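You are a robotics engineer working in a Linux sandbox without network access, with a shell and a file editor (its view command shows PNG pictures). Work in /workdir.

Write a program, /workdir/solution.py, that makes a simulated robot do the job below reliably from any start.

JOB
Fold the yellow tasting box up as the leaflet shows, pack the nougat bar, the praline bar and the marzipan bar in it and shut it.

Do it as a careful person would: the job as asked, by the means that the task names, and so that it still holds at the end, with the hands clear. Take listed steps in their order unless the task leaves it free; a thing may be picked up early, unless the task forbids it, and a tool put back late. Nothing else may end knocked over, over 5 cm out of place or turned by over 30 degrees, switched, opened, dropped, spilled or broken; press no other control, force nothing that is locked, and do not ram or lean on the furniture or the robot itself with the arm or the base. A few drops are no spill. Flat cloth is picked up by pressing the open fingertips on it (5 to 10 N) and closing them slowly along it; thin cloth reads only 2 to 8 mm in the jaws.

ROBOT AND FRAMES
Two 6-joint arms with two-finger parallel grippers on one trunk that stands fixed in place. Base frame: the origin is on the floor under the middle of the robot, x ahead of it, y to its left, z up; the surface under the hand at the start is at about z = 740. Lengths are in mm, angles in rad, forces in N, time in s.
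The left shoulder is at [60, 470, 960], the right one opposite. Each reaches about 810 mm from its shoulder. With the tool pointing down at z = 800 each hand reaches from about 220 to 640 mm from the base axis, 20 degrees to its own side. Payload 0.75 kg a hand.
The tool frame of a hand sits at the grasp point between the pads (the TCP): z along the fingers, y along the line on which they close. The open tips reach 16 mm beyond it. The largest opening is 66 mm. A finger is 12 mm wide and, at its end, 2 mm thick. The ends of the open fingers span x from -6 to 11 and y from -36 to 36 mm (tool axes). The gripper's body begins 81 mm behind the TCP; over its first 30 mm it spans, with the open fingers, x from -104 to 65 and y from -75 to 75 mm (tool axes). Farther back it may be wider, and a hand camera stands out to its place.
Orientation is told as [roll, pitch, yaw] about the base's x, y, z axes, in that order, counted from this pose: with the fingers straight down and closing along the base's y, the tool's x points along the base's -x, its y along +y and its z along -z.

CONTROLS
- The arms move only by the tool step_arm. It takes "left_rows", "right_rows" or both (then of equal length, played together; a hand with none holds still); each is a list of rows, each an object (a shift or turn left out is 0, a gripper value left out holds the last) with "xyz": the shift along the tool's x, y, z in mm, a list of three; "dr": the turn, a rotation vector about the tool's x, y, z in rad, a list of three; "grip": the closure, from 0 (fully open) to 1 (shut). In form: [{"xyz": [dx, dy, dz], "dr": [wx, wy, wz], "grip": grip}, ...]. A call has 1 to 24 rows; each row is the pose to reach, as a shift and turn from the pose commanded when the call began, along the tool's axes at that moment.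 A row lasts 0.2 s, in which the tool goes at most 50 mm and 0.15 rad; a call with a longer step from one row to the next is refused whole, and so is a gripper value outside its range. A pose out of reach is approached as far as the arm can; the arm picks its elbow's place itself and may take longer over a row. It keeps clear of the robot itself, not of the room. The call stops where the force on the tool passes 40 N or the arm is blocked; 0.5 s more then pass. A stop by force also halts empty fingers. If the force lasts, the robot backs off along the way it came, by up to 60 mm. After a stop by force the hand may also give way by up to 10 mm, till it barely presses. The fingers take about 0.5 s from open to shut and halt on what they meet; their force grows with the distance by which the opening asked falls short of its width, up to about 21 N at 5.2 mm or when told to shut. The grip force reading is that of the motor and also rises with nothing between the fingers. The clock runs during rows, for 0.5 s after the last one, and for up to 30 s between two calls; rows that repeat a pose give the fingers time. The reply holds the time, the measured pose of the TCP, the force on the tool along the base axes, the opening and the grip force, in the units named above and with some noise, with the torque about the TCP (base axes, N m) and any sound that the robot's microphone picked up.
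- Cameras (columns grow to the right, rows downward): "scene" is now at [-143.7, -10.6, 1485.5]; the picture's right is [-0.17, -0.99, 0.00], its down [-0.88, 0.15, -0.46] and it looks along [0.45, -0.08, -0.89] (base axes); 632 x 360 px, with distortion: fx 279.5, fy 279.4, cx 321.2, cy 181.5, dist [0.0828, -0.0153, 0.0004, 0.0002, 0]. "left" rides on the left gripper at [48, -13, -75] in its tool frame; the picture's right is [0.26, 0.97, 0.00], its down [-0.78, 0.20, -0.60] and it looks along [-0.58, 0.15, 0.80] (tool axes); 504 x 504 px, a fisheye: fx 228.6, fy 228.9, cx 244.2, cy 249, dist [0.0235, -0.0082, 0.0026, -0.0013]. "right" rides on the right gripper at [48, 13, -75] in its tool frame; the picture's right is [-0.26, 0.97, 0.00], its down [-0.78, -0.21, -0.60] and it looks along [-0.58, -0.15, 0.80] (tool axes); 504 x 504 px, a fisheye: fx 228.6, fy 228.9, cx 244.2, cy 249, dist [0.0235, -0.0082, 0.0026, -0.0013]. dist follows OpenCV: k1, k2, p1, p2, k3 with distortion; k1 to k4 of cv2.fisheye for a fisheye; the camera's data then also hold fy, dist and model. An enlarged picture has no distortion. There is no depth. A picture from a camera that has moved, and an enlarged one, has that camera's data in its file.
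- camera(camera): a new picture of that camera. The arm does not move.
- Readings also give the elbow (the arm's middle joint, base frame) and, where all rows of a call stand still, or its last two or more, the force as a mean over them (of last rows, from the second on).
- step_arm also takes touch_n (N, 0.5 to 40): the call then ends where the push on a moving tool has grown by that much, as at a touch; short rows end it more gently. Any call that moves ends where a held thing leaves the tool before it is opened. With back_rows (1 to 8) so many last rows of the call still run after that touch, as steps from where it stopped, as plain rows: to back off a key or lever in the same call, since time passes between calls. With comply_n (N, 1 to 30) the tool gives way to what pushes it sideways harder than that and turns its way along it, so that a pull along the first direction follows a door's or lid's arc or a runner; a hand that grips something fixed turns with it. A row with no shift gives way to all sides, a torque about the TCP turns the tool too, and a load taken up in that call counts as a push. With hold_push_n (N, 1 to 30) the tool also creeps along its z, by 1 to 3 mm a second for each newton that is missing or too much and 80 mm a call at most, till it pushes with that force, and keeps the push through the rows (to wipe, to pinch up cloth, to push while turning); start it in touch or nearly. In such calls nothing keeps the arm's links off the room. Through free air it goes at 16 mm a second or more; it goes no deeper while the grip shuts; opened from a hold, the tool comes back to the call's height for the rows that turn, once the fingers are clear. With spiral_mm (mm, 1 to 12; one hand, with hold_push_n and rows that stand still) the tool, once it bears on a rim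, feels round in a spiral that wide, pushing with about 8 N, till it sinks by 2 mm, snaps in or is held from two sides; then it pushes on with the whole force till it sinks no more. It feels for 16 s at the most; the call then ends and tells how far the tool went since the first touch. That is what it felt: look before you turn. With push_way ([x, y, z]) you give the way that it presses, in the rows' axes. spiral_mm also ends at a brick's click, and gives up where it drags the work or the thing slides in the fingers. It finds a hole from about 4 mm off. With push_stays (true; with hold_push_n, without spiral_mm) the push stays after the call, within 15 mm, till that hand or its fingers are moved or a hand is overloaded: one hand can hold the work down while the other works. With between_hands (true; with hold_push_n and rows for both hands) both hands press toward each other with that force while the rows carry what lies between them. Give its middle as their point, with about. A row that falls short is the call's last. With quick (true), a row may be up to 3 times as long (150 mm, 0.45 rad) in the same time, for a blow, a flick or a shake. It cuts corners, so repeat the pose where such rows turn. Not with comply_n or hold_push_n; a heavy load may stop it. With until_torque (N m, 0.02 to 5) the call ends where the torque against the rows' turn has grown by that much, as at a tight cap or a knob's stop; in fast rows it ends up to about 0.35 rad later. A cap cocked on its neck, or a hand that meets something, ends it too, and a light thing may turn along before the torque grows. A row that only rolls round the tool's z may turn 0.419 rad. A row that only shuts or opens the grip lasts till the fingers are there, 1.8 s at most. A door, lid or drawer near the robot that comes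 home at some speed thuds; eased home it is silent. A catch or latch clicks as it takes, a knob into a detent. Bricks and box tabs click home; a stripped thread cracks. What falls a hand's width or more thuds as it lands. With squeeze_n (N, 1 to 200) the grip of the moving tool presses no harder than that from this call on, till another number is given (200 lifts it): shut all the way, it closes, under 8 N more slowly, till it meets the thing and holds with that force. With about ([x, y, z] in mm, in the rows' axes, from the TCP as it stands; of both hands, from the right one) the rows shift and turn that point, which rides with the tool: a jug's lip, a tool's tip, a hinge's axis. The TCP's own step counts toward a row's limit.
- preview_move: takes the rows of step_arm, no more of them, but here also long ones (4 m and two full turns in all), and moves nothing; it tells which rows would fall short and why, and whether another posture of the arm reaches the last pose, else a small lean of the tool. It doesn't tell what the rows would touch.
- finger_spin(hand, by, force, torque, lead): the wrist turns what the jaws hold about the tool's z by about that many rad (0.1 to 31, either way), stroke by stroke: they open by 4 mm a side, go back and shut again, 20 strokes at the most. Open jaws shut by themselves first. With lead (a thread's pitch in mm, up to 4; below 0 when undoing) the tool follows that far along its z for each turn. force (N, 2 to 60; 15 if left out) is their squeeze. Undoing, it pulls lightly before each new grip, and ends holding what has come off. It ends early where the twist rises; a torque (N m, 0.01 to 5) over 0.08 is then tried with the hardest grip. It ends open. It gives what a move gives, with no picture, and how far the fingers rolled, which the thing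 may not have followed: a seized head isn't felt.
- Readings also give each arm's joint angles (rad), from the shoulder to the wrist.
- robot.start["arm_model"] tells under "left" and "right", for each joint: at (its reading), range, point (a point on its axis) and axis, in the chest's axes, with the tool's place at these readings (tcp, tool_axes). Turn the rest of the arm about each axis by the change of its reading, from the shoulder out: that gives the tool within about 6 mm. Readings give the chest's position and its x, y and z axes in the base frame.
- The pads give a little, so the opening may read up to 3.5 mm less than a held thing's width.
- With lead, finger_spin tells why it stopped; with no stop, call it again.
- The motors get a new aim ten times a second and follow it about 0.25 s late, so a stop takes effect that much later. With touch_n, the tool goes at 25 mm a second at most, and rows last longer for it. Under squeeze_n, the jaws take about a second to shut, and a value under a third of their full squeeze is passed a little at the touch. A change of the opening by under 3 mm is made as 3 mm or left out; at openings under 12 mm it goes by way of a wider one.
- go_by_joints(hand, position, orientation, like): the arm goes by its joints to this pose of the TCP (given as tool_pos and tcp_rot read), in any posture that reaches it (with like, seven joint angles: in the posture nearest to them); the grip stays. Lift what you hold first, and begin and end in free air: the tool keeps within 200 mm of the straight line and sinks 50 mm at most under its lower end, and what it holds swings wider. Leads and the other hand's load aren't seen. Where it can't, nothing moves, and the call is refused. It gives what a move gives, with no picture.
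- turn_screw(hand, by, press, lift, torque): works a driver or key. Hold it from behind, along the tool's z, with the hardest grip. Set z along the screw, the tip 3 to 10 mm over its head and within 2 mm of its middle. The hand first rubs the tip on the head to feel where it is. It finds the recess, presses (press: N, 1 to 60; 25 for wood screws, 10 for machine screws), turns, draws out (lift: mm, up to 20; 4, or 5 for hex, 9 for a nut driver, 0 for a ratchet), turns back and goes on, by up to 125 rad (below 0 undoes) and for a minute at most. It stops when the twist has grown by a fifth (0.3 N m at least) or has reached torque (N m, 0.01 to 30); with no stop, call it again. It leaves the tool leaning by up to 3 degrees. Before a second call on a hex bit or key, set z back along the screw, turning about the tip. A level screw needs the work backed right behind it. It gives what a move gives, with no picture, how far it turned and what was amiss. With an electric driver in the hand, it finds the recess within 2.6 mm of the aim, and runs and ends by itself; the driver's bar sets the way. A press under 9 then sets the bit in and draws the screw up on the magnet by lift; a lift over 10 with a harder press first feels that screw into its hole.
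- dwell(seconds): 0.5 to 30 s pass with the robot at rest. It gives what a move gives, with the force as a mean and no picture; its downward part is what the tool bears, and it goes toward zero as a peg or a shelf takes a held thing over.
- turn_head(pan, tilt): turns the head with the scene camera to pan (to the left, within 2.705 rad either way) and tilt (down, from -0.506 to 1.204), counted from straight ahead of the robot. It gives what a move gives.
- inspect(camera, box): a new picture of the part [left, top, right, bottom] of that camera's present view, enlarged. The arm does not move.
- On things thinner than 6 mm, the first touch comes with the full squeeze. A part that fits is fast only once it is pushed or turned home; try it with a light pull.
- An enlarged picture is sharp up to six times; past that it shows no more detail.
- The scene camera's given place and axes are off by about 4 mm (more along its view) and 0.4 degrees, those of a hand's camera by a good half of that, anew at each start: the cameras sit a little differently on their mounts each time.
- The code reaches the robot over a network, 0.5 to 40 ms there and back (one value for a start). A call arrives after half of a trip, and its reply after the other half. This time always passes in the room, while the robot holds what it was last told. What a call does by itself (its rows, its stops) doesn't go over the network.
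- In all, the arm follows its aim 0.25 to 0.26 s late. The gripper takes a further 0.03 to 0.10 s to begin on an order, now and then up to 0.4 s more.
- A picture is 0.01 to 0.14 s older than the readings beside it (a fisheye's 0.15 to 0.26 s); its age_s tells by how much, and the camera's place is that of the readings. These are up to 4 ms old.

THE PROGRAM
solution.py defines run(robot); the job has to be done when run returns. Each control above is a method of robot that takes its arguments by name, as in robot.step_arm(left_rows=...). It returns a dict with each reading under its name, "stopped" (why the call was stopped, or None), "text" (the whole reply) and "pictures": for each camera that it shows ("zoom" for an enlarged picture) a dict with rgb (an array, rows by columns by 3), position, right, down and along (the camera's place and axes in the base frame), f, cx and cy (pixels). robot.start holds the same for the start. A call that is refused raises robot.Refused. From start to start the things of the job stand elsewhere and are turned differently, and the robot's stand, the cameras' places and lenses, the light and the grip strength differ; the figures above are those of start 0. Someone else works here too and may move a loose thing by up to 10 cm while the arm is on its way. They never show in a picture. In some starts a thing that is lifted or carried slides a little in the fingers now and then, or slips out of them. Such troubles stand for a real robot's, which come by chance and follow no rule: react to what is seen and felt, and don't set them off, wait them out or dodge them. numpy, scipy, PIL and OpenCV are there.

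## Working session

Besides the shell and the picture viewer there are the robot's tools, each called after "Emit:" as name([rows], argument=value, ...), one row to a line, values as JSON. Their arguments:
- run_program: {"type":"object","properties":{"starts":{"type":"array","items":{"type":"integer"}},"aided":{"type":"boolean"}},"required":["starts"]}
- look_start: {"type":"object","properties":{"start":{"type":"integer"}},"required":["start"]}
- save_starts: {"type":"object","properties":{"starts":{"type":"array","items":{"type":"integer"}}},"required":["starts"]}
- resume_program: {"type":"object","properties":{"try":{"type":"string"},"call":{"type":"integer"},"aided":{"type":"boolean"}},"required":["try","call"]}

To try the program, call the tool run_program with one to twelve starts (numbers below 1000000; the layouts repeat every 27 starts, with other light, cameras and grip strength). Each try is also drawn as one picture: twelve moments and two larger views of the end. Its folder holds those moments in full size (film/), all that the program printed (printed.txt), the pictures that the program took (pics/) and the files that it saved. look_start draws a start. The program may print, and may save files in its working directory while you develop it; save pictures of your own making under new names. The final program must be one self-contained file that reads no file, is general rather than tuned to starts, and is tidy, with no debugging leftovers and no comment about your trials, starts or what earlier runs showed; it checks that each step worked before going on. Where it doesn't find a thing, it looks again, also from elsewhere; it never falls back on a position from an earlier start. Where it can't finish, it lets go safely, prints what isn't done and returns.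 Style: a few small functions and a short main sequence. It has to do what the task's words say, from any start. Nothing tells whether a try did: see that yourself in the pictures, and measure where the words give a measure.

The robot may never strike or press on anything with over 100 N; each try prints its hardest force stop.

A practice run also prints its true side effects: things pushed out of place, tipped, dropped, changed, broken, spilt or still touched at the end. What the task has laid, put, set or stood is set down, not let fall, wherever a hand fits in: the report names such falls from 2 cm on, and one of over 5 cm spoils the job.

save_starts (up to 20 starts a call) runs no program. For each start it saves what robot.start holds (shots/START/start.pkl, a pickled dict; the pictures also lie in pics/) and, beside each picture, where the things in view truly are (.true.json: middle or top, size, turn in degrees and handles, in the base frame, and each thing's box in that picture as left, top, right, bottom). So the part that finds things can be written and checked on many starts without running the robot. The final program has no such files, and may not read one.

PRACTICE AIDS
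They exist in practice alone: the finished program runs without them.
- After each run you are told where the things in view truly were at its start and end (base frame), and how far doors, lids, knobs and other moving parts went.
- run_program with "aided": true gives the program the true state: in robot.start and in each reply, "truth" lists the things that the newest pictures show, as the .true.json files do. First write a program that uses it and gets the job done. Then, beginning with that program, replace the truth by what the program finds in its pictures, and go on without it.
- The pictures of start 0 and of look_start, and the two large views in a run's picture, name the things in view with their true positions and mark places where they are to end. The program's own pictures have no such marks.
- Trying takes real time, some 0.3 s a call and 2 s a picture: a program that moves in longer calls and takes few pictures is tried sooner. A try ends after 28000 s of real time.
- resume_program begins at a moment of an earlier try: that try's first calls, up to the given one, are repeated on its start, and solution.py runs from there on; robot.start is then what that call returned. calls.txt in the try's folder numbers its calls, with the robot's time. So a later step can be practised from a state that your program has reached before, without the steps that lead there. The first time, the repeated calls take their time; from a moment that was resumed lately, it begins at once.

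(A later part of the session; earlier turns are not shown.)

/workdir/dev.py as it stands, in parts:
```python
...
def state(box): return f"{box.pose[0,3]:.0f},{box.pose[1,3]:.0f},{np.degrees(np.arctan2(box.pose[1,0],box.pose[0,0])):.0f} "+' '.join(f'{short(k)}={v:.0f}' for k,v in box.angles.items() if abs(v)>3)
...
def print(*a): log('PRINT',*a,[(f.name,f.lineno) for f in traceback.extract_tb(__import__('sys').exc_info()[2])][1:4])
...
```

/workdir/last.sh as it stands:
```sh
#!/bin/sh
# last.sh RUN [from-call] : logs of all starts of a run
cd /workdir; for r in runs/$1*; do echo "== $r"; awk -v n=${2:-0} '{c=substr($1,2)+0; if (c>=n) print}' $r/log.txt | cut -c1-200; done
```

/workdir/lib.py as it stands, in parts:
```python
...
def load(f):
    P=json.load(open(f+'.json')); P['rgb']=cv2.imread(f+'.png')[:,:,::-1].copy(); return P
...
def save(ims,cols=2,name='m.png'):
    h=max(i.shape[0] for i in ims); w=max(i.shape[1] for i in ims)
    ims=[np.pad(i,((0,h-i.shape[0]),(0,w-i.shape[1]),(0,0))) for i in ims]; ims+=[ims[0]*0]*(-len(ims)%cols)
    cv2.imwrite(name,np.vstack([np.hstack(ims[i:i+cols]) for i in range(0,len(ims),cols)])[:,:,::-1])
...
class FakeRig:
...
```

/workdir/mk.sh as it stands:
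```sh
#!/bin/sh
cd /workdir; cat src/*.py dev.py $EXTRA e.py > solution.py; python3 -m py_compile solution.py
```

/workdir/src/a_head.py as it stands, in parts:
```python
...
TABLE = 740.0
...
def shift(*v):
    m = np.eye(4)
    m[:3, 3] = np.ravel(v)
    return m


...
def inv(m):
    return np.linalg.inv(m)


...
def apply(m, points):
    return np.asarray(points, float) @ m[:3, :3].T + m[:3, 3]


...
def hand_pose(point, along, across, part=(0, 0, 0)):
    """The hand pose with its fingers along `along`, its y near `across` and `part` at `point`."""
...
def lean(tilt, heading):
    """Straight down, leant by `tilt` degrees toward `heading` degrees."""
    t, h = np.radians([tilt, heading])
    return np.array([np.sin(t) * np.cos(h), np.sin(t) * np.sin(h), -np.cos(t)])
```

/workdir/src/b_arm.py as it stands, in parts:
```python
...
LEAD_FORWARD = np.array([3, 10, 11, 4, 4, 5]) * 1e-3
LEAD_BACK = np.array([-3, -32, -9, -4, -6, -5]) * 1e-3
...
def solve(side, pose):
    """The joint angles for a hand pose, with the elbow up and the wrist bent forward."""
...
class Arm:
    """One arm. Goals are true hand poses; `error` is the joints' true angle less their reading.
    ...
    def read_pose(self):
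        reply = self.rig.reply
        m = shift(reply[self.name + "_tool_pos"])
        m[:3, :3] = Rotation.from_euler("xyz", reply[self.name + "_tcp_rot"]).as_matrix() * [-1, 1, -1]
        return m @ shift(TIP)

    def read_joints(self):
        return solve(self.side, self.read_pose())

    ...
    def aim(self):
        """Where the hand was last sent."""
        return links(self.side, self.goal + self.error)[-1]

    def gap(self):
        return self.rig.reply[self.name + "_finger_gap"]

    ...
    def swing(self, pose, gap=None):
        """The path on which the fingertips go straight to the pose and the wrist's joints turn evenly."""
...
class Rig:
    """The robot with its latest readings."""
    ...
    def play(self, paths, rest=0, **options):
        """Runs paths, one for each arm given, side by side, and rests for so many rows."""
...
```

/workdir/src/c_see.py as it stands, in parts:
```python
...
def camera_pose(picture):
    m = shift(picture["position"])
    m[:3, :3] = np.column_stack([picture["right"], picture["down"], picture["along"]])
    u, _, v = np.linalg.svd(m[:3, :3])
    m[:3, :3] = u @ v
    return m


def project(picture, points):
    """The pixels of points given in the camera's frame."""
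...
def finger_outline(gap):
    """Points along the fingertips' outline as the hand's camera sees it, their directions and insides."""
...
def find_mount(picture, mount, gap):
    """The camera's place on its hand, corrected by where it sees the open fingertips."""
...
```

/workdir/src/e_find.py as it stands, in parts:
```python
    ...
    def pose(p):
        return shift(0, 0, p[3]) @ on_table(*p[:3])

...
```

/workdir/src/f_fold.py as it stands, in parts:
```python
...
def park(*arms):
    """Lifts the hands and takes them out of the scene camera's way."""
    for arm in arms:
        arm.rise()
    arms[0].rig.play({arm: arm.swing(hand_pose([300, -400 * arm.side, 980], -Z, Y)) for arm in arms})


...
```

Emit:
run_program(starts=[0,4,7], aided=true)

```text
start 0: the program ran to its end; ended at 260 s after 170 calls; force stops 2, the hardest at 40 N; side effects: none; picture: runs/066_start0/film.png
truly, at the start (base frame, mm): yellow tasting box middle [451.0, 51.0, 741.0], turned -165.0 degrees; nougat bar middle [348.0, -268.0, 750.0], turned -109.0 degrees; yellow tasting box inside top [451.0, 49.0, 743.0], turned -165.0 degrees; praline bar middle [462.0, -299.0, 750.0], turned -160.0 degrees; marzipan bar middle [493.0, 418.0, 750.0], turned -143.0 degrees; yellow tasting box inner wall middle [418.0, 170.0, 741.0], turned to 0.0 degrees (shut 90.0, open 0.0); yellow tasting box wall top middle [424.0, 149.0, 741.0], turned to -0.0 degrees (shut 90.0, open 0.0); yellow tasting box front wall middle [429.0, 128.0, 741.0], turned to -0.0 degrees (shut 90.0, open 0.0); yellow tasting box right back ear middle [375.0, -52.0, 741.0], turned to 0.0 degrees (shut 90.0, open 0.0); yellow tasting box right lid wing middle [405.0, -125.0, 741.0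], turned to 0.0 degrees (shut 90.0, open 0.0); yellow tasting box right front ear middle [333.0, 102.0, 741.0], turned to -0.0 degrees (shut 90.0, open 0.0); yellow tasting box right side middle [354.0, 24.0, 741.0], turned to 0.0 degrees (shut 90.0, open 0.0); yellow tasting box left front ear middle [526.0, 155.0, 741.0], turned to 0.0 degrees (shut 90.0, open 0.0); yellow tasting box lid middle [492.0, -99.0, 741.0], turned to -0.0 degrees (shut 90.0, open 0.0); yellow tasting box back wall middle [472.0, -27.0, 741.0], turned to -0.0 degrees (shut 90.0, open 0.0); yellow tasting box lid flap middle [510.0, -167.0, 741.0], turned to 0.0 degrees (shut 90.0, open 0.0)
truly, at the end (base frame, mm): yellow tasting box middle [403.0, 28.0, 742.0], turned -99.0 degrees; nougat bar middle [348.0, -268.0, 750.0], turned -109.0 degrees; yellow tasting box inside top [405.0, 28.0, 743.0], turned -99.0 degrees; praline bar middle [462.0, -299.0, 750.0], turned -160.0 degrees; marzipan bar middle [493.0, 418.0, 750.0], turned -143.0 degrees; yellow tasting box left front ear middle [339.0, 140.0, 742.0], turned to 0.2 degrees (shut 90.0, open 0.0); yellow tasting box left side middle [419.0, 127.0, 742.0], turned to -0.0 degrees (shut 90.0, open 0.0); yellow tasting box right side middle [387.0, -71.0, 742.0], turned to 0.4 degrees (shut 90.0, open 0.0); yellow tasting box right front ear middle [307.0, -58.0, 742.0], turned to -0.0 degrees (shut 90.0, open 0.0); yellow tasting box right back ear middle [465.0, -83.0, 742.0], turned to 0.0 degrees (shut 90.0, open 0.0); yellow tasting box left back ear middle [497.0, 114.0, 742.0], turned to 0.3 degrees (shut 90.0, open 0.0); yellow tasting box inner wall middle [281.0, 48.0, 742.0], turned to 0.1 degrees (shut 90.0, open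 0.0); yellow tasting box wall top middle [302.0, 44.0, 742.0], turned to 0.1 degrees (shut 90.0, open 0.0)
truly, parts that move: yellow tasting box inner wall turns from 90 (shut) to 0 (open) degrees: 0 at the start, 0 to 0.2 on the way, 0.1 at the end; yellow tasting box wall top turns from 90 (shut) to 0 (open) degrees: -0 at the start, -0.1 to 0.3 on the way, 0.1 at the end; yellow tasting box front wall turns from 90 (shut) to 0 (open) degrees: -0 at the start, -0.1 to 0.7 on the way, 0.4 at the end; yellow tasting box right back ear turns from 90 (shut) to 0 (open) degrees: 0 at the start, 0 to 0.1 on the way, 0 at the end; yellow tasting box right lid wing turns from 90 (shut) to 0 (open) degrees: 0 at the start, 0 to 0.1 on the way, 0.1 at the end; yellow tasting box right front ear turns from 90 (shut) to 0 (open) degrees: -0 at the start, -0 to 0.1 on the way, -0 at the end; yellow tasting box right side turns from 90 (shut) to 0 (open) degrees: 0 at the start, 0 to 0.8 on the way, 0.4 at the end; yellow tasting box left front ear turns from 90 (shut) to 0 (open) degrees: 0 at the start, 0 to 0.2 on the way, 0.2 at the end

start 4: the program ran to its end; ended at 170 s after 112 calls; force stops 0; side effects: none; picture: runs/066_start4/film.png
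truly, at the start (base frame, mm): yellow tasting box middle [478.0, -55.0, 741.0], turned 7.0 degrees; nougat bar middle [370.0, -277.0, 750.0], turned 1.0 degrees; yellow tasting box inside top [478.0, -53.0, 743.0], turned 7.0 degrees; praline bar middle [570.0, -272.0, 750.0], turned -176.0 degrees; marzipan bar middle [487.0, 314.0, 750.0], turned -165.0 degrees; yellow tasting box left lid wing middle [369.0, 91.0, 741.0], turned to 0.0 degrees (shut 90.0, open 0.0); yellow tasting box left back ear middle [369.0, 12.0, 741.0], turned to 0.0 degrees (shut 90.0, open 0.0); yellow tasting box inner wall middle [493.0, -178.0, 741.0], turned to 0.0 degrees (shut 90.0, open 0.0); yellow tasting box lid middle [459.0, 99.0, 741.0], turned to -0.0 degrees (shut 90.0, open 0.0); yellow tasting box lid flap middle [450.0, 169.0, 741.0], turned to 0.0 degrees (shut 90.0, open 0.0); yellow tasting box wall top middle [490.0, -156.0, 741.0], turned to -0.0 degrees (shut 90.0, open 0.0); yellow tasting box left front ear middle [389.0, -147.0, 741.0], turned to 0.0 degrees (shut 90.0, open 0.0); yellow tasting box front wall middle [488.0, -135.0, 741.0], turned to -0.0 degrees (shut 90.0, open 0.0); yellow tasting box back wall middle [468.0, 25.0, 741.0], turned to -0.0 degrees (shut 90.0, open 0.0); yellow tasting box left side middle [378.0, -67.0, 741.0], turned to 0.0 degrees (shut 90.0, open 0.0); yellow tasting box right lid wing middle [548.0, 113.0, 741.0], turned to 0.0 degrees (shut 90.0, open 0.0)
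truly, at the end (base frame, mm): yellow tasting box middle [405.0, 7.0, 742.0], turned -85.0 degrees; nougat bar middle [370.0, -277.0, 750.0], turned 1.0 degrees; yellow tasting box inside top [407.0, 7.0, 743.0], turned -85.0 degrees; praline bar middle [570.0, -272.0, 750.0], turned -176.0 degrees; marzipan bar middle [487.0, 314.0, 750.0], turned -165.0 degrees; yellow tasting box right front ear middle [334.0, -100.0, 742.0], turned to 0.1 degrees (shut 90.0, open 0.0); yellow tasting box left front ear middle [316.0, 99.0, 742.0], turned to 0.1 degrees (shut 90.0, open 0.0); yellow tasting box left side middle [396.0, 107.0, 742.0], turned to 0.1 degrees (shut 90.0, open 0.0); yellow tasting box right side middle [415.0, -92.0, 742.0], turned to 0.0 degrees (shut 90.0, open 0.0); yellow tasting box left back ear middle [475.0, 114.0, 742.0], turned to 0.1 degrees (shut 90.0, open 0.0); yellow tasting box right back ear middle [494.0, -85.0, 742.0], turned to 0.1 degrees (shut 90.0, open 0.0)
truly, parts that move: yellow tasting box left lid wing turns from 90 (shut) to 0 (open) degrees: 0 at the start, 0 to 0.1 on the way, 0.1 at the end; yellow tasting box left back ear turns from 90 (shut) to 0 (open) degrees: 0 at the start, 0 to 0.1 on the way, 0.1 at the end; yellow tasting box inner wall turns from 90 (shut) to 0 (open) degrees: 0 at the start, 0 to 0.1 on the way, 0.1 at the end; yellow tasting box lid turns from 90 (shut) to 0 (open) degrees: -0 at the start, -0 to 0.1 on the way, -0 at the end; yellow tasting box lid flap turns from 90 (shut) to 0 (open) degrees: 0 at the start, 0 to 0 on the way, 0 at the end; yellow tasting box wall top turns from 90 (shut) to 0 (open) degrees: -0 at the start, -0.1 to 0.3 on the way, 0.3 at the end; yellow tasting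 box left front ear turns from 90 (shut) to 0 (open) degrees: 0 at the start, 0 to 0.1 on the way, 0.1 at the end; yellow tasting box front wall turns from 90 (shut) to 0 (open) degrees: -0 at the start, -0.1 to -0 on the way, -0 at the end

start 7: the program ran to its end; ended at 235 s after 169 calls; force stops 4, the hardest at 40 N; side effects: none; picture: runs/066_start7/film.png
truly, at the start (base frame, mm): yellow tasting box middle [479.0, 103.0, 741.0], turned 15.0 degrees; nougat bar middle [546.0, -268.0, 750.0], turned -113.0 degrees; yellow tasting box inside top [478.0, 105.0, 743.0], turned 15.0 degrees; praline bar middle [638.0, -196.0, 750.0], turned 121.0 degrees; marzipan bar middle [323.0, -6.0, 750.0], turned 88.0 degrees; yellow tasting box left side middle [382.0, 77.0, 741.0], turned to 0.0 degrees (shut 90.0, open 0.0); yellow tasting box left back ear middle [361.0, 153.0, 741.0], turned to 0.0 degrees (shut 90.0, open 0.0); yellow tasting box left front ear middle [404.0, -1.0, 741.0], turned to 0.0 degrees (shut 90.0, open 0.0); yellow tasting box left lid wing middle [350.0, 231.0, 741.0], turned to 0.0 degrees (shut 90.0, open 0.0); yellow tasting box back wall middle [457.0, 180.0, 741.0], turned to -0.0 degrees (shut 90.0, open 0.0); yellow tasting box front wall middle [500.0, 26.0, 741.0], turned to -0.0 degrees (shut 90.0, open 0.0); yellow tasting box lid middle [437.0, 253.0, 741.0], turned to -0.0 degrees (shut 90.0, open 0.0); yellow tasting box wall top middle [506.0, 5.0, 741.0], turned to -0.0 degrees (shut 90.0, open 0.0); yellow tasting box inner wall middle [511.0, -16.0, 741.0], turned to 0.0 degrees (shut 90.0, open 0.0); yellow tasting box lid flap middle [419.0, 321.0, 741.0], turned to 0.0 degrees (shut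 90.0, open 0.0); yellow tasting box right side middle [575.0, 130.0, 741.0], turned to 0.0 degrees (shut 90.0, open 0.0)
truly, at the end (base frame, mm): yellow tasting box middle [397.0, 20.0, 742.0], turned -91.0 degrees; nougat bar middle [546.0, -268.0, 750.0], turned -113.0 degrees; yellow tasting box inside top [399.0, 20.0, 743.0], turned -91.0 degrees; praline bar middle [638.0, -196.0, 750.0], turned 121.0 degrees; marzipan bar middle [314.0, 381.0, 750.0], turned 125.0 degrees; yellow tasting box left front ear middle [318.0, 121.0, 742.0], turned to 0.1 degrees (shut 90.0, open 0.0); yellow tasting box left side middle [399.0, 120.0, 742.0], turned to -0.0 degrees (shut 90.0, open 0.0); yellow tasting box right front ear middle [315.0, -78.0, 742.0], turned to 0.0 degrees (shut 90.0, open 0.0); yellow tasting box right side middle [396.0, -80.0, 742.0], turned to 0.1 degrees (shut 90.0, open 0.0); yellow tasting box left back ear middle [479.0, 118.0, 742.0], turned to 0.2 degrees (shut 90.0, open 0.0); class paper cup middle [303.0, 783.0, 788.0], turned -45.0 degrees; yellow tasting box right back ear middle [475.0, -81.0, 742.0], turned to 0.2 degrees (shut 90.0, open 0.0)
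truly, parts that move: yellow tasting box left side turns from 90 (shut) to 0 (open) degrees: 0 at the start, 0 to 0.1 on the way, -0 at the end; yellow tasting box left back ear turns from 90 (shut) to 0 (open) degrees: 0 at the start, 0 to 0.2 on the way, 0.2 at the end; yellow tasting box left front ear turns from 90 (shut) to 0 (open) degrees: 0 at the start, -0.1 to 0.1 on the way, 0.1 at the end; yellow tasting box left lid wing turns from 90 (shut) to 0 (open) degrees: 0 at the start, 0 to 0.2 on the way, 0.1 at the end; yellow tasting box back wall turns from 90 (shut) to 0 (open) degrees: -0 at the start, -0.1 to -0 on the way, -0 at the end; yellow tasting box front wall turns from 90 (shut) to 0 (open) degrees: -0 at the start, -0.1 to -0 on the way, -0 at the end; yellow tasting box lid turns from 90 (shut) to 0 (open) degrees: -0 at the start, -0 to 0.1 on the way, 0 at the end; yellow tasting box wall top turns from 90 (shut) to 0 (open) degrees: -0 at the start, -0.2 to 0.8 on the way, 0.5 at the end
```

```bash
cd /workdir && ./last.sh 066_start4 | head -50; ./last.sh 066_start0 | head -60 | cut -c1-150
```

```text
== runs/066_start4
#7  survey 0.02 478,-55,7 d(-1,4,0)
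#8  bar nougat [ 374. -274.] nou(370,-277,750,1) pra(570,-272,750,-176) mar(487,314,750,-165)
#10 shove
#12  look l [12,2,11] 0.02 478,-55,7 d(1,-0,-1)
#14  look r [-4,-2,0] 0.03 478,-55,7 d(0,-1,-1)
#26  survey 0.43 0.02 446,-40,-22 d(-2,3,-0)
#26 shove
#28  look l [0,0,1] 0.01 446,-40,-22 d(1,-0,-1)
#30  look r [-1,-1,1] 0.03 446,-40,-22 d(-1,-1,-2)
#42  survey 0.31 0.02 431,-25,-58 d(-2,4,0)
#42 shove
#44  look l [0,0,-1] 0.01 431,-25,-58 d(2,-1,-1)
#46  look r [1,0,0] 0.02 431,-25,-58 d(-1,-2,-2)
#56  survey 0.02 417,-5,-79 d(-2,4,1)
#56 shove
#58  look l [0,1,0] 0.02 417,-5,-79 d(1,-0,0)
#60  look r [1,0,-1] 0.03 417,-5,-79 d(-2,-2,-1)
#70  survey 0.01 408,9,-82 d(-2,4,0)
#70 shove
#72  look l [-1,1,-1] 0.02 408,9,-82 d(0,1,-0)
#74  look r [0,1,0] 0.03 408,9,-82 d(-2,-0,-1)
#84  survey 0.01 406,7,-84 d(-2,3,0)
#84 shove
#86  look l [-1,0,0] 0.02 406,7,-84 d(0,1,-0)
#88  look r [1,0,0] 0.02 406,7,-84 d(-1,0,-1)
#98  survey 0.01 406,7,-85 d(-2,3,1)
#98 shove
#100  look l [-1,0,0] 0.02 406,7,-85 d(-1,2,0)
#102  look r [0,0,0] 0.02 406,7,-85 d(-2,1,-1)
#112  survey 0.01 405,7,-85 d(-1,3,1)
#112 EXC [('experiment', 1395), ('steps', 1386), ('lay_out', 1227), ('set_out', 1186)] Trouble('the box cannot be brought into place')
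== runs/066_start0
#7  survey 0.03 451,51,-165 d(1,-1,1)
#8  bar nougat [ 357. -270.] nou(348,-268,750,-109) pra(462,-299,750,-160) mar(493,418,750,-143)
#10 shove
#12  look l [0,-4,4] 0.02 451,51,-165 d(3,-4,3)
#14  look r [5,-3,6] 0.01 451,51,-165 d(2,-2,2)
#26  survey 0.35 0.03 415,28,-138 d(1,-1,1)
#26 shove
#28  look l [-1,0,0] 0.02 415,28,-138 d(1,-3,2)
#30  look r [0,-1,0] 0.01 415,28,-138 d(0,-3,1)
#42  survey 0.27 0.02 421,12,-109 d(2,-1,-0)
#42 shove
#44  look l [1,0,0] 0.02 421,12,-109 d(1,-2,1)
#46  look r [0,0,0] 0.01 421,12,-109 d(0,-2,0)
#56  survey 0.02 417,7,-100 d(2,-1,0)
#56 shove
#58  look l [1,0,0] 0.02 417,7,-100 d(1,-2,1)
#60  look r [0,-1,0] 0.01 417,7,-100 d(1,-1,1)
#70  survey 0.02 405,-2,-95 d(2,-1,0)
#70 shove
#72  look l [1,1,-1] 0.02 405,-2,-95 d(1,-2,1)
#74  look r [1,-1,0] 0.02 405,-2,-95 d(1,-1,1)
#84  survey 0.02 402,-4,-93 d(2,-1,-0)
#85  bar nougat [ 357. -270.] nou(348,-268,750,-109) pra(462,-299,750,-160) mar(493,418,750,-143)
#87 MARK after 0 lay_out t 124.4 real 141
#87 fold_side right
#89  look l [-1,3,1] 0.02 402,-4,-93 d(1,-2,0)
#94  look r [1,3,2] 0.02 401,-4,-94 d(1,-3,1)
#102 PRINT fold_side: a move fell short: stopped in row 5 (right hand): the force on the tool passed its limit at 40 N (the readings are from after th
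#110  survey 0.02 400,1,-95 d(2,-2,0) RS=1/9
#110 fold_side right
#112  look l [0,0,0] 0.02 400,1,-95 d(1,-2,1) RS=1/8
#117  look r [0,1,0] 0.03 400,1,-95 d(1,-3,1) RS=1/8
#125 PRINT fold_side: a move fell short: stopped in row 5 (right hand): the force on the tool passed its limit at 40 N (the readings are from after th
#133  survey 0.02 400,10,-96 d(2,-2,-0) RS=1/9
#133 fold_side right
#135  look l [0,0,0] 0.02 400,10,-96 d(1,-2,1) RS=1/8
#140  look r [-1,0,0] 0.03 400,10,-96 d(1,-3,1) RS=1/8
#151  look l [0,-7,-2] 0.01 402,23,-99 d(-1,-11,3) RS=0/7
#154  look r [-3,-6,-3] 0.02 402,23,-99 d(-0,-7,2)
#170  survey 0.02 403,28,-99 d(1,-2,0) RS=0/11
#170 EXC [('experiment', 1395), ('steps', 1386), ('fold_sides', 1233), ('fold', 1196)] Trouble('the right side does not stay folded')
```

```bash
cd /workdir && cat > t.py <<'EOF'
from lib import *
def tr(run,a,b,arms='lr',box=False):
    S=pickle.load(open(glob.glob(f'runs/{run}*/state.pkl')[0],'rb'))
    for n in range(a,b):
        r=FakeRig(run,n); M=inv(r.box.pose) if box else shift(0,0,-740)
        print(n,r.reply['time_s'],*[f"{x.name[0]} {(M@x.pose())[:3,3]} aim {(M@x.aim())[:3,3]} g{x.gap():.0f} F{np.round(r.reply[x.name+'_ft_force'])}" for x in (r.left,r.right) if x.name[0] in arms],(r.reply['stopped'] or '')[:30])
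if __name__=='__main__':
    tr(sys.argv[1],int(sys.argv[2]),int(sys.argv[3]),sys.argv[4],len(sys.argv)>5)
EOF
cp t.py tr.py; python3 tr.py 066_start4 14 22 lr; python3 tr.py 066_start4 88 95 lr; python3 tr.py 066_start0 94 103 r b
```

```text
14 15.5 l [409.4  54.   69.9] aim [409.5  56.3  67.5] g0 F[-7.  7.  4.] r [ 475.  -137.    59.3] aim [ 475.1 -137.3   57. ] g0 F[-10.  -6.   4.] 
15 17.6 l [404.4  50.3   9.7] aim [403.   52.8   2. ] g0 F[ 6. -3. 15.] r [ 472.5 -140.7    5.7] aim [ 473.8 -141.5    2. ] g0 F[-6. -0. 17.] 
16 18.7 l [369.3  53.4  10.2] aim [372.2  56.2   2. ] g0 F[10. -6.  3.] r [ 448.  -136.5    6.8] aim [ 449.3 -135.6    2. ] g0 F[12.  2.  2.] 
17 20.2 l [396.3  74.1  10.2] aim [390.9  74.3   2. ] g0 F[-10.   4.  12.] r [ 411.1 -133.1    6.3] aim [ 411.2 -131.3    2. ] g0 F[12.  4.  0.] 
18 21.3 l [418.8  85.   10.3] aim [413.8  86.5   2. ] g0 F[-12.   3.  16.] r [ 375.2 -116.4    6.2] aim [ 375.8 -116.6    2. ] g0 F[11.  3.  1.] 
19 22.4 l [443.8  90.7  10.2] aim [439.3  91.7   2. ] g0 F[-13.   6.  16.] r [344.7 -91.9   6.5] aim [345.9 -92.6   2. ] g0 F[10.  3. -1.] 
20 23.5 l [470.1  89.9  10.2] aim [465.2  89.7   2. ] g0 F[-14.   6.  15.] r [326.5 -60.9   6.3] aim [324.  -61.2   2. ] g0 F[ -1. -10.  13.] 
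21 25.0 l [464.3  85.8  91.3] aim [465.2  89.7  90. ] g0 F[-1. -1. -6.] r [325.4 -59.1   6.3] aim [324.  -61.2   2. ] g0 F[-3. -8. 12.] 
88 134.0 l [352.2  66.   61.1] aim [351.3  69.4  57.1] g0 F[-5.  6.  3.] r [329.6 -65.2  57.7] aim [326.9 -64.2  57. ] g0 F[-4. -7.  4.] 
89 135.8 l [355.   65.9   9.3] aim [354.8  67.9   2. ] g0 F[ 1. -4. 16.] r [328.2 -67.    6.9] aim [326.1 -65.3   2. ] g0 F[ 0.  2. 16.] 
90 136.8 l [344.3  51.    9.4] aim [343.3  54.    2. ] g0 F[-1. 11. 14.] r [321.8 -82.6   7.6] aim [318.1 -79.6   2. ] g0 F[6. 6. 0.] 
91 137.5 l [347.   55.    9.2] aim [344.9  56.8   2. ] g0 F[ 2. -9.  6.] r [313.8 -73.2   8.5] aim [315.9 -76.1   2. ] g0 F[-3. -6.  3.] 
92 138.2 l [350.3  59.6   9.1] aim [346.5  59.6   2. ] g0 F[  5. -11.   1.] r [313.3 -70.4   7. ] aim [313.8 -72.4   2. ] g0 F[-6. -9. 16.] 
93 138.9 l [352.3  63.1   9.1] aim [348.2  62.3   2. ] g0 F[  4. -11.   2.] r [313.6 -67.    7.1] aim [311.9 -68.7   2. ] g0 F[ -5. -11.  14.] 
94 139.6 l [354.4  66.    9.4] aim [350.  65.   2.] g0 F[ 2. -8.  2.] r [313.4 -63.8   7.1] aim [310. -65.   2.] g0 F[ -2. -10.  14.] 
94 134.6 r [95.8  0.8 24.4] aim [96.6  0.5 23.4] g66 F[-2. -2.  4.] 
95 135.7 r [92.9  0.5 14.5] aim [93.1  0.5 11.4] g66 F[ 0. -1. 10.] 
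96 137.3 r [81.8  1.2 17. ] aim [86.6  0.5 10.4] g66 F[ -7. -18.  -1.] 
97 142.6 r [ 38.3 -11.4 126.4] aim [77.9  0.5 66.2] g66 F[10. 12. -2.] 
98 144.4 r [ 64.8 -10.3  70. ] aim [77.9  0.5 66.2] g66 F[2. 2. 4.] 
99 145.7 r [103.    1.4  68. ] aim [104.6   0.5  65.4] g66 F[ 9.  9. -4.] 
100 148.1 r [113.3   1.6  83.4] aim [114.1   0.5  79.9] g66 F[ 9.  6. -6.] 
101 149.2 r [107.9   1.1  38.1] aim [109.1   0.5  34.9] g66 F[-6. -5.  6.] 
102 150.9 r [92.1  6.8 30.9] aim [79.1  0.5 25.9] g64 F[ 3.  5. -1.] stopped in row 5 (right hand):
```

```bash
cd /workdir && cat > t.py <<'EOF'
from lib import *
for run in ('066_start0','066_start4','066_start7','034_start9'):
    S=pickle.load(open(glob.glob(f'runs/{run}*/state.pkl')[0],'rb')); D={}
    prev={}
    for n in sorted(S):
        r=FakeRig(run,n) if 0 else None
        st,arms,reply=S[n]
        class R: pass
        rig=R(); rig.reply=reply
        for d in arms:
            a=Arm.__new__(Arm); a.__dict__.update(d); a.rig=rig
            q=a.read_joints(); cmd=solve(a.side,a.command)
            moved=a.name in prev and np.abs(prev[a.name]-cmd).max()>1e-4; prev[a.name]=cmd
            if not moved or np.abs(a.strain).max()>0 or a.pose()[2,3]<765 or np.abs(cmd-a.goal-a.lead).max()>1e-3: continue
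            for j in range(6):
                for k,L in enumerate((LEAD_FORWARD,LEAD_BACK)):
                    if abs(a.lead[j]-L[j])<5e-4: D.setdefault((a.name,j,k),[]).append((cmd-q)[j]*1e3)
    for nm in ('left','right'):
        print(run,nm,' | '.join(' '.join(f"{np.median(D.get((nm,j,k),[np.nan])):.0f}±{np.std(D.get((nm,j,k),[np.nan])):.0f}" for k in (0,1)) for j in range(6)))
EOF
python3 t.py 2>/dev/null
```

```text
066_start0 left 3±2 3±15 | 38±29 -4±27 | -8±3 -3±13 | -7±10 -15±23 | 5±10 -6±6 | 2±10 1±14
066_start0 right 4±5 3±4 | 14±3 -18±9 | 2±7 -10±6 | 5±6 -11±7 | 6±7 -5±4 | 7±8 3±9
066_start4 left 1±1 3±1 | 11±3 -20±10 | -3±7 -6±6 | -2±4 -17±5 | 10±7 -8±3 | 9±6 4±2
066_start4 right 5±2 -1±3 | 14±2 -17±7 | 11±0 -10±4 | 10±6 -4±11 | 8±4 -5±3 | 1±8 1±3
066_start7 left -5±4 -1±11 | 16±29 -2±36 | -5±13 -8±9 | -4±8 -12±20 | 7±16 -3±10 | 2±7 6±12
066_start7 right 4±5 -6±9 | 11±13 -17±13 | -2±4 -11±7 | 16±7 -1±11 | 7±6 -4±5 | -4±9 -12±13
034_start9 left nan±nan nan±nan | nan±nan nan±nan | nan±nan nan±nan | nan±nan nan±nan | nan±nan nan±nan | nan±nan nan±nan
034_start9 right 4±2 -3±3 | 10±4 -36±4 | 3±4 -10±7 | 15±5 12±3 | 3±7 -10±3 | -4±4 -10±1
```

```bash
cd /workdir && cat > e.py <<'EOF'
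def experiment(robot):
    rig=Rig(robot); park(rig.left,rig.right); out=[]
    for x,y,z,t,h in ((400,130,70,20,90),(400,140,70,48,90),(520,140,70,48,90),(300,100,70,25,0),(400,130,70,0,90),(480,300,70,0,0),(400,140,70,62,90)):
        P={a:hand_pose([x,-y*a.side,TABLE+z+30],lean(t,h*a.side),Y) for a in (rig.left,rig.right)}
        rig.play({a:a.swing(p) for a,p in P.items()})
        for amp,n in ((.03,3),(.03,1),(.008,1)):
          for sg in ([1,1,1,1,1,1],[-1,-1,-1,-1,-1,-1],[1,1,-1,1,-1,1],[-1,-1,1,-1,1,-1]):
            q0={a:solve(a.side,p) for a,p in P.items()}; sg=np.array(sg)
            if n==1 and amp==.03 and sg[0]!=sg[2]: continue
            if amp<.01 and sg[0]!=sg[2]: continue
            for s in (-1,1):
                rig.play({a:[(a.goal+(q0[a]+s*amp*sg/2-a.goal)*(i+1)/n,np.zeros(6),66) for i in range(n)] for a in P},rest=1)
            for a in P: out.append((a.name,(x,y,t),amp,n,sg,solve(a.side,a.command)-a.read_joints(),a.read_joints()))
    pickle.dump(out,open('fr.pkl','wb'))
EOF
./mk.sh
```

```text
(no output)
```

Emit:
run_program(starts=[0,4], aided=true)

```text
start 0: the program ran to its end; ended at 152 s after 122 calls; force stops 0; side effects: none; picture: runs/067_start0/film.png
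truly, at the start (base frame, mm): yellow tasting box middle [451.0, 51.0, 741.0], turned -165.0 degrees; nougat bar middle [348.0, -268.0, 750.0], turned -109.0 degrees; yellow tasting box inside top [451.0, 49.0, 743.0], turned -165.0 degrees; praline bar middle [462.0, -299.0, 750.0], turned -160.0 degrees; marzipan bar middle [493.0, 418.0, 750.0], turned -143.0 degrees; yellow tasting box inner wall middle [418.0, 170.0, 741.0], turned to 0.0 degrees (shut 90.0, open 0.0); yellow tasting box wall top middle [424.0, 149.0, 741.0], turned to -0.0 degrees (shut 90.0, open 0.0); yellow tasting box front wall middle [429.0, 128.0, 741.0], turned to -0.0 degrees (shut 90.0, open 0.0); yellow tasting box right back ear middle [375.0, -52.0, 741.0], turned to 0.0 degrees (shut 90.0, open 0.0); yellow tasting box right lid wing middle [405.0, -125.0, 741.0], turned to 0.0 degrees (shut 90.0, open 0.0); yellow tasting box right front ear middle [333.0, 102.0, 741.0], turned to -0.0 degrees (shut 90.0, open 0.0); yellow tasting box right side middle [354.0, 24.0, 741.0], turned to 0.0 degrees (shut 90.0, open 0.0); yellow tasting box left front ear middle [526.0, 155.0, 741.0], turned to 0.0 degrees (shut 90.0, open 0.0); yellow tasting box lid middle [492.0, -99.0, 741.0], turned to -0.0 degrees (shut 90.0, open 0.0); yellow tasting box back wall middle [472.0, -27.0, 741.0], turned to -0.0 degrees (shut 90.0, open 0.0); yellow tasting box lid flap middle [510.0, -167.0, 741.0], turned to 0.0 degrees (shut 90.0, open 0.0)
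truly, at the end (base frame, mm): yellow tasting box middle [451.0, 51.0, 741.0], turned -165.0 degrees; nougat bar middle [348.0, -268.0, 750.0], turned -109.0 degrees; yellow tasting box inside top [451.0, 49.0, 743.0], turned -165.0 degrees; praline bar middle [462.0, -299.0, 750.0], turned -160.0 degrees; marzipan bar middle [493.0, 418.0, 750.0], turned -143.0 degrees; yellow tasting box wall top middle [424.0, 149.0, 741.0], turned to -0.0 degrees (shut 90.0, open 0.0); yellow tasting box inner wall middle [418.0, 170.0, 741.0], turned to 0.0 degrees (shut 90.0, open 0.0); yellow tasting box front wall middle [429.0, 128.0, 741.0], turned to -0.0 degrees (shut 90.0, open 0.0); yellow tasting box right lid wing middle [405.0, -125.0, 741.0], turned to 0.0 degrees (shut 90.0, open 0.0); yellow tasting box lid flap middle [510.0, -167.0, 741.0], turned to 0.0 degrees (shut 90.0, open 0.0); yellow tasting box right front ear middle [333.0, 102.0, 741.0], turned to -0.0 degrees (shut 90.0, open 0.0); yellow tasting box lid middle [492.0, -99.0, 741.0], turned to -0.0 degrees (shut 90.0, open 0.0); yellow tasting box left front ear middle [526.0, 155.0, 741.0], turned to 0.0 degrees (shut 90.0, open 0.0); yellow tasting box right back ear middle [375.0, -52.0, 741.0], turned to 0.0 degrees (shut 90.0, open 0.0); yellow tasting box right side middle [354.0, 24.0, 741.0], turned to 0.0 degrees (shut 90.0, open 0.0); yellow tasting box back wall middle [472.0, -27.0, 741.0], turned to -0.0 degrees (shut 90.0, open 0.0)
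truly, parts that move: yellow tasting box inner wall turns from 90 (shut) to 0 (open) degrees: 0 at the start, 0 to 0 on the way, 0 at the end; yellow tasting box wall top turns from 90 (shut) to 0 (open) degrees: -0 at the start, -0 to -0 on the way, -0 at the end; yellow tasting box front wall turns from 90 (shut) to 0 (open) degrees: -0 at the start, -0 to -0 on the way, -0 at the end; yellow tasting box right back ear turns from 90 (shut) to 0 (open) degrees: 0 at the start, 0 to 0 on the way, 0 at the end; yellow tasting box right lid wing turns from 90 (shut) to 0 (open) degrees: 0 at the start, 0 to 0 on the way, 0 at the end; yellow tasting box right front ear turns from 90 (shut) to 0 (open) degrees: -0 at the start, -0 to -0 on the way, -0 at the end; yellow tasting box right side turns from 90 (shut) to 0 (open) degrees: 0 at the start, 0 to 0 on the way, 0 at the end; yellow tasting box left front ear turns from 90 (shut) to 0 (open) degrees: 0 at the start, 0 to 0 on the way, 0 at the end

start 4: the program ran to its end; ended at 148 s after 122 calls; force stops 0; side effects: none; picture: runs/067_start4/film.png
truly, at the start (base frame, mm): yellow tasting box middle [478.0, -55.0, 741.0], turned 7.0 degrees; nougat bar middle [370.0, -277.0, 750.0], turned 1.0 degrees; yellow tasting box inside top [478.0, -53.0, 743.0], turned 7.0 degrees; praline bar middle [570.0, -272.0, 750.0], turned -176.0 degrees; marzipan bar middle [487.0, 314.0, 750.0], turned -165.0 degrees; yellow tasting box left lid wing middle [369.0, 91.0, 741.0], turned to 0.0 degrees (shut 90.0, open 0.0); yellow tasting box left back ear middle [369.0, 12.0, 741.0], turned to 0.0 degrees (shut 90.0, open 0.0); yellow tasting box inner wall middle [493.0, -178.0, 741.0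], turned to 0.0 degrees (shut 90.0, open 0.0); yellow tasting box lid middle [459.0, 99.0, 741.0], turned to -0.0 degrees (shut 90.0, open 0.0); yellow tasting box lid flap middle [450.0, 169.0, 741.0], turned to 0.0 degrees (shut 90.0, open 0.0); yellow tasting box wall top middle [490.0, -156.0, 741.0], turned to -0.0 degrees (shut 90.0, open 0.0); yellow tasting box left front ear middle [389.0, -147.0, 741.0], turned to 0.0 degrees (shut 90.0, open 0.0); yellow tasting box front wall middle [488.0, -135.0, 741.0], turned to -0.0 degrees (shut 90.0, open 0.0); yellow tasting box back wall middle [468.0, 25.0, 741.0], turned to -0.0 degrees (shut 90.0, open 0.0); yellow tasting box left side middle [378.0, -67.0, 741.0], turned to 0.0 degrees (shut 90.0, open 0.0); yellow tasting box right lid wing middle [548.0, 113.0, 741.0], turned to 0.0 degrees (shut 90.0, open 0.0)
truly, at the end (base frame, mm): yellow tasting box middle [478.0, -55.0, 741.0], turned 7.0 degrees; nougat bar middle [370.0, -277.0, 750.0], turned 1.0 degrees; yellow tasting box inside top [478.0, -53.0, 743.0], turned 7.0 degrees; praline bar middle [570.0, -272.0, 750.0], turned -176.0 degrees; marzipan bar middle [487.0, 314.0, 750.0], turned -165.0 degrees; yellow tasting box left front ear middle [389.0, -147.0, 741.0], turned to 0.0 degrees (shut 90.0, open 0.0); yellow tasting box lid flap middle [450.0, 169.0, 741.0], turned to 0.0 degrees (shut 90.0, open 0.0); yellow tasting box lid middle [459.0, 99.0, 741.0], turned to -0.0 degrees (shut 90.0, open 0.0); yellow tasting box front wall middle [488.0, -135.0, 741.0], turned to -0.0 degrees (shut 90.0, open 0.0); yellow tasting box wall top middle [490.0, -156.0, 741.0], turned to -0.0 degrees (shut 90.0, open 0.0); yellow tasting box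 inner wall middle [493.0, -178.0, 741.0], turned to 0.0 degrees (shut 90.0, open 0.0); yellow tasting box left side middle [378.0, -67.0, 741.0], turned to 0.0 degrees (shut 90.0, open 0.0); yellow tasting box left lid wing middle [369.0, 91.0, 741.0], turned to 0.0 degrees (shut 90.0, open 0.0); yellow tasting box right lid wing middle [548.0, 113.0, 741.0], turned to 0.0 degrees (shut 90.0, open 0.0); yellow tasting box back wall middle [468.0, 25.0, 741.0], turned to -0.0 degrees (shut 90.0, open 0.0); yellow tasting box left back ear middle [369.0, 12.0, 741.0], turned to 0.0 degrees (shut 90.0, open 0.0)
truly, parts that move: yellow tasting box left lid wing turns from 90 (shut) to 0 (open) degrees: 0 at the start, 0 to 0 on the way, 0 at the end; yellow tasting box left back ear turns from 90 (shut) to 0 (open) degrees: 0 at the start, 0 to 0 on the way, 0 at the end; yellow tasting box inner wall turns from 90 (shut) to 0 (open) degrees: 0 at the start, 0 to 0 on the way, 0 at the end; yellow tasting box lid turns from 90 (shut) to 0 (open) degrees: -0 at the start, -0 to -0 on the way, -0 at the end; yellow tasting box lid flap turns from 90 (shut) to 0 (open) degrees: 0 at the start, 0 to 0 on the way, 0 at the end; yellow tasting box wall top turns from 90 (shut) to 0 (open) degrees: -0 at the start, -0 to -0 on the way, -0 at the end; yellow tasting box left front ear turns from 90 (shut) to 0 (open) degrees: 0 at the start, 0 to 0 on the way, 0 at the end; yellow tasting box front wall turns from 90 (shut) to 0 (open) degrees: -0 at the start, -0 to -0 on the way, -0 at the end
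```

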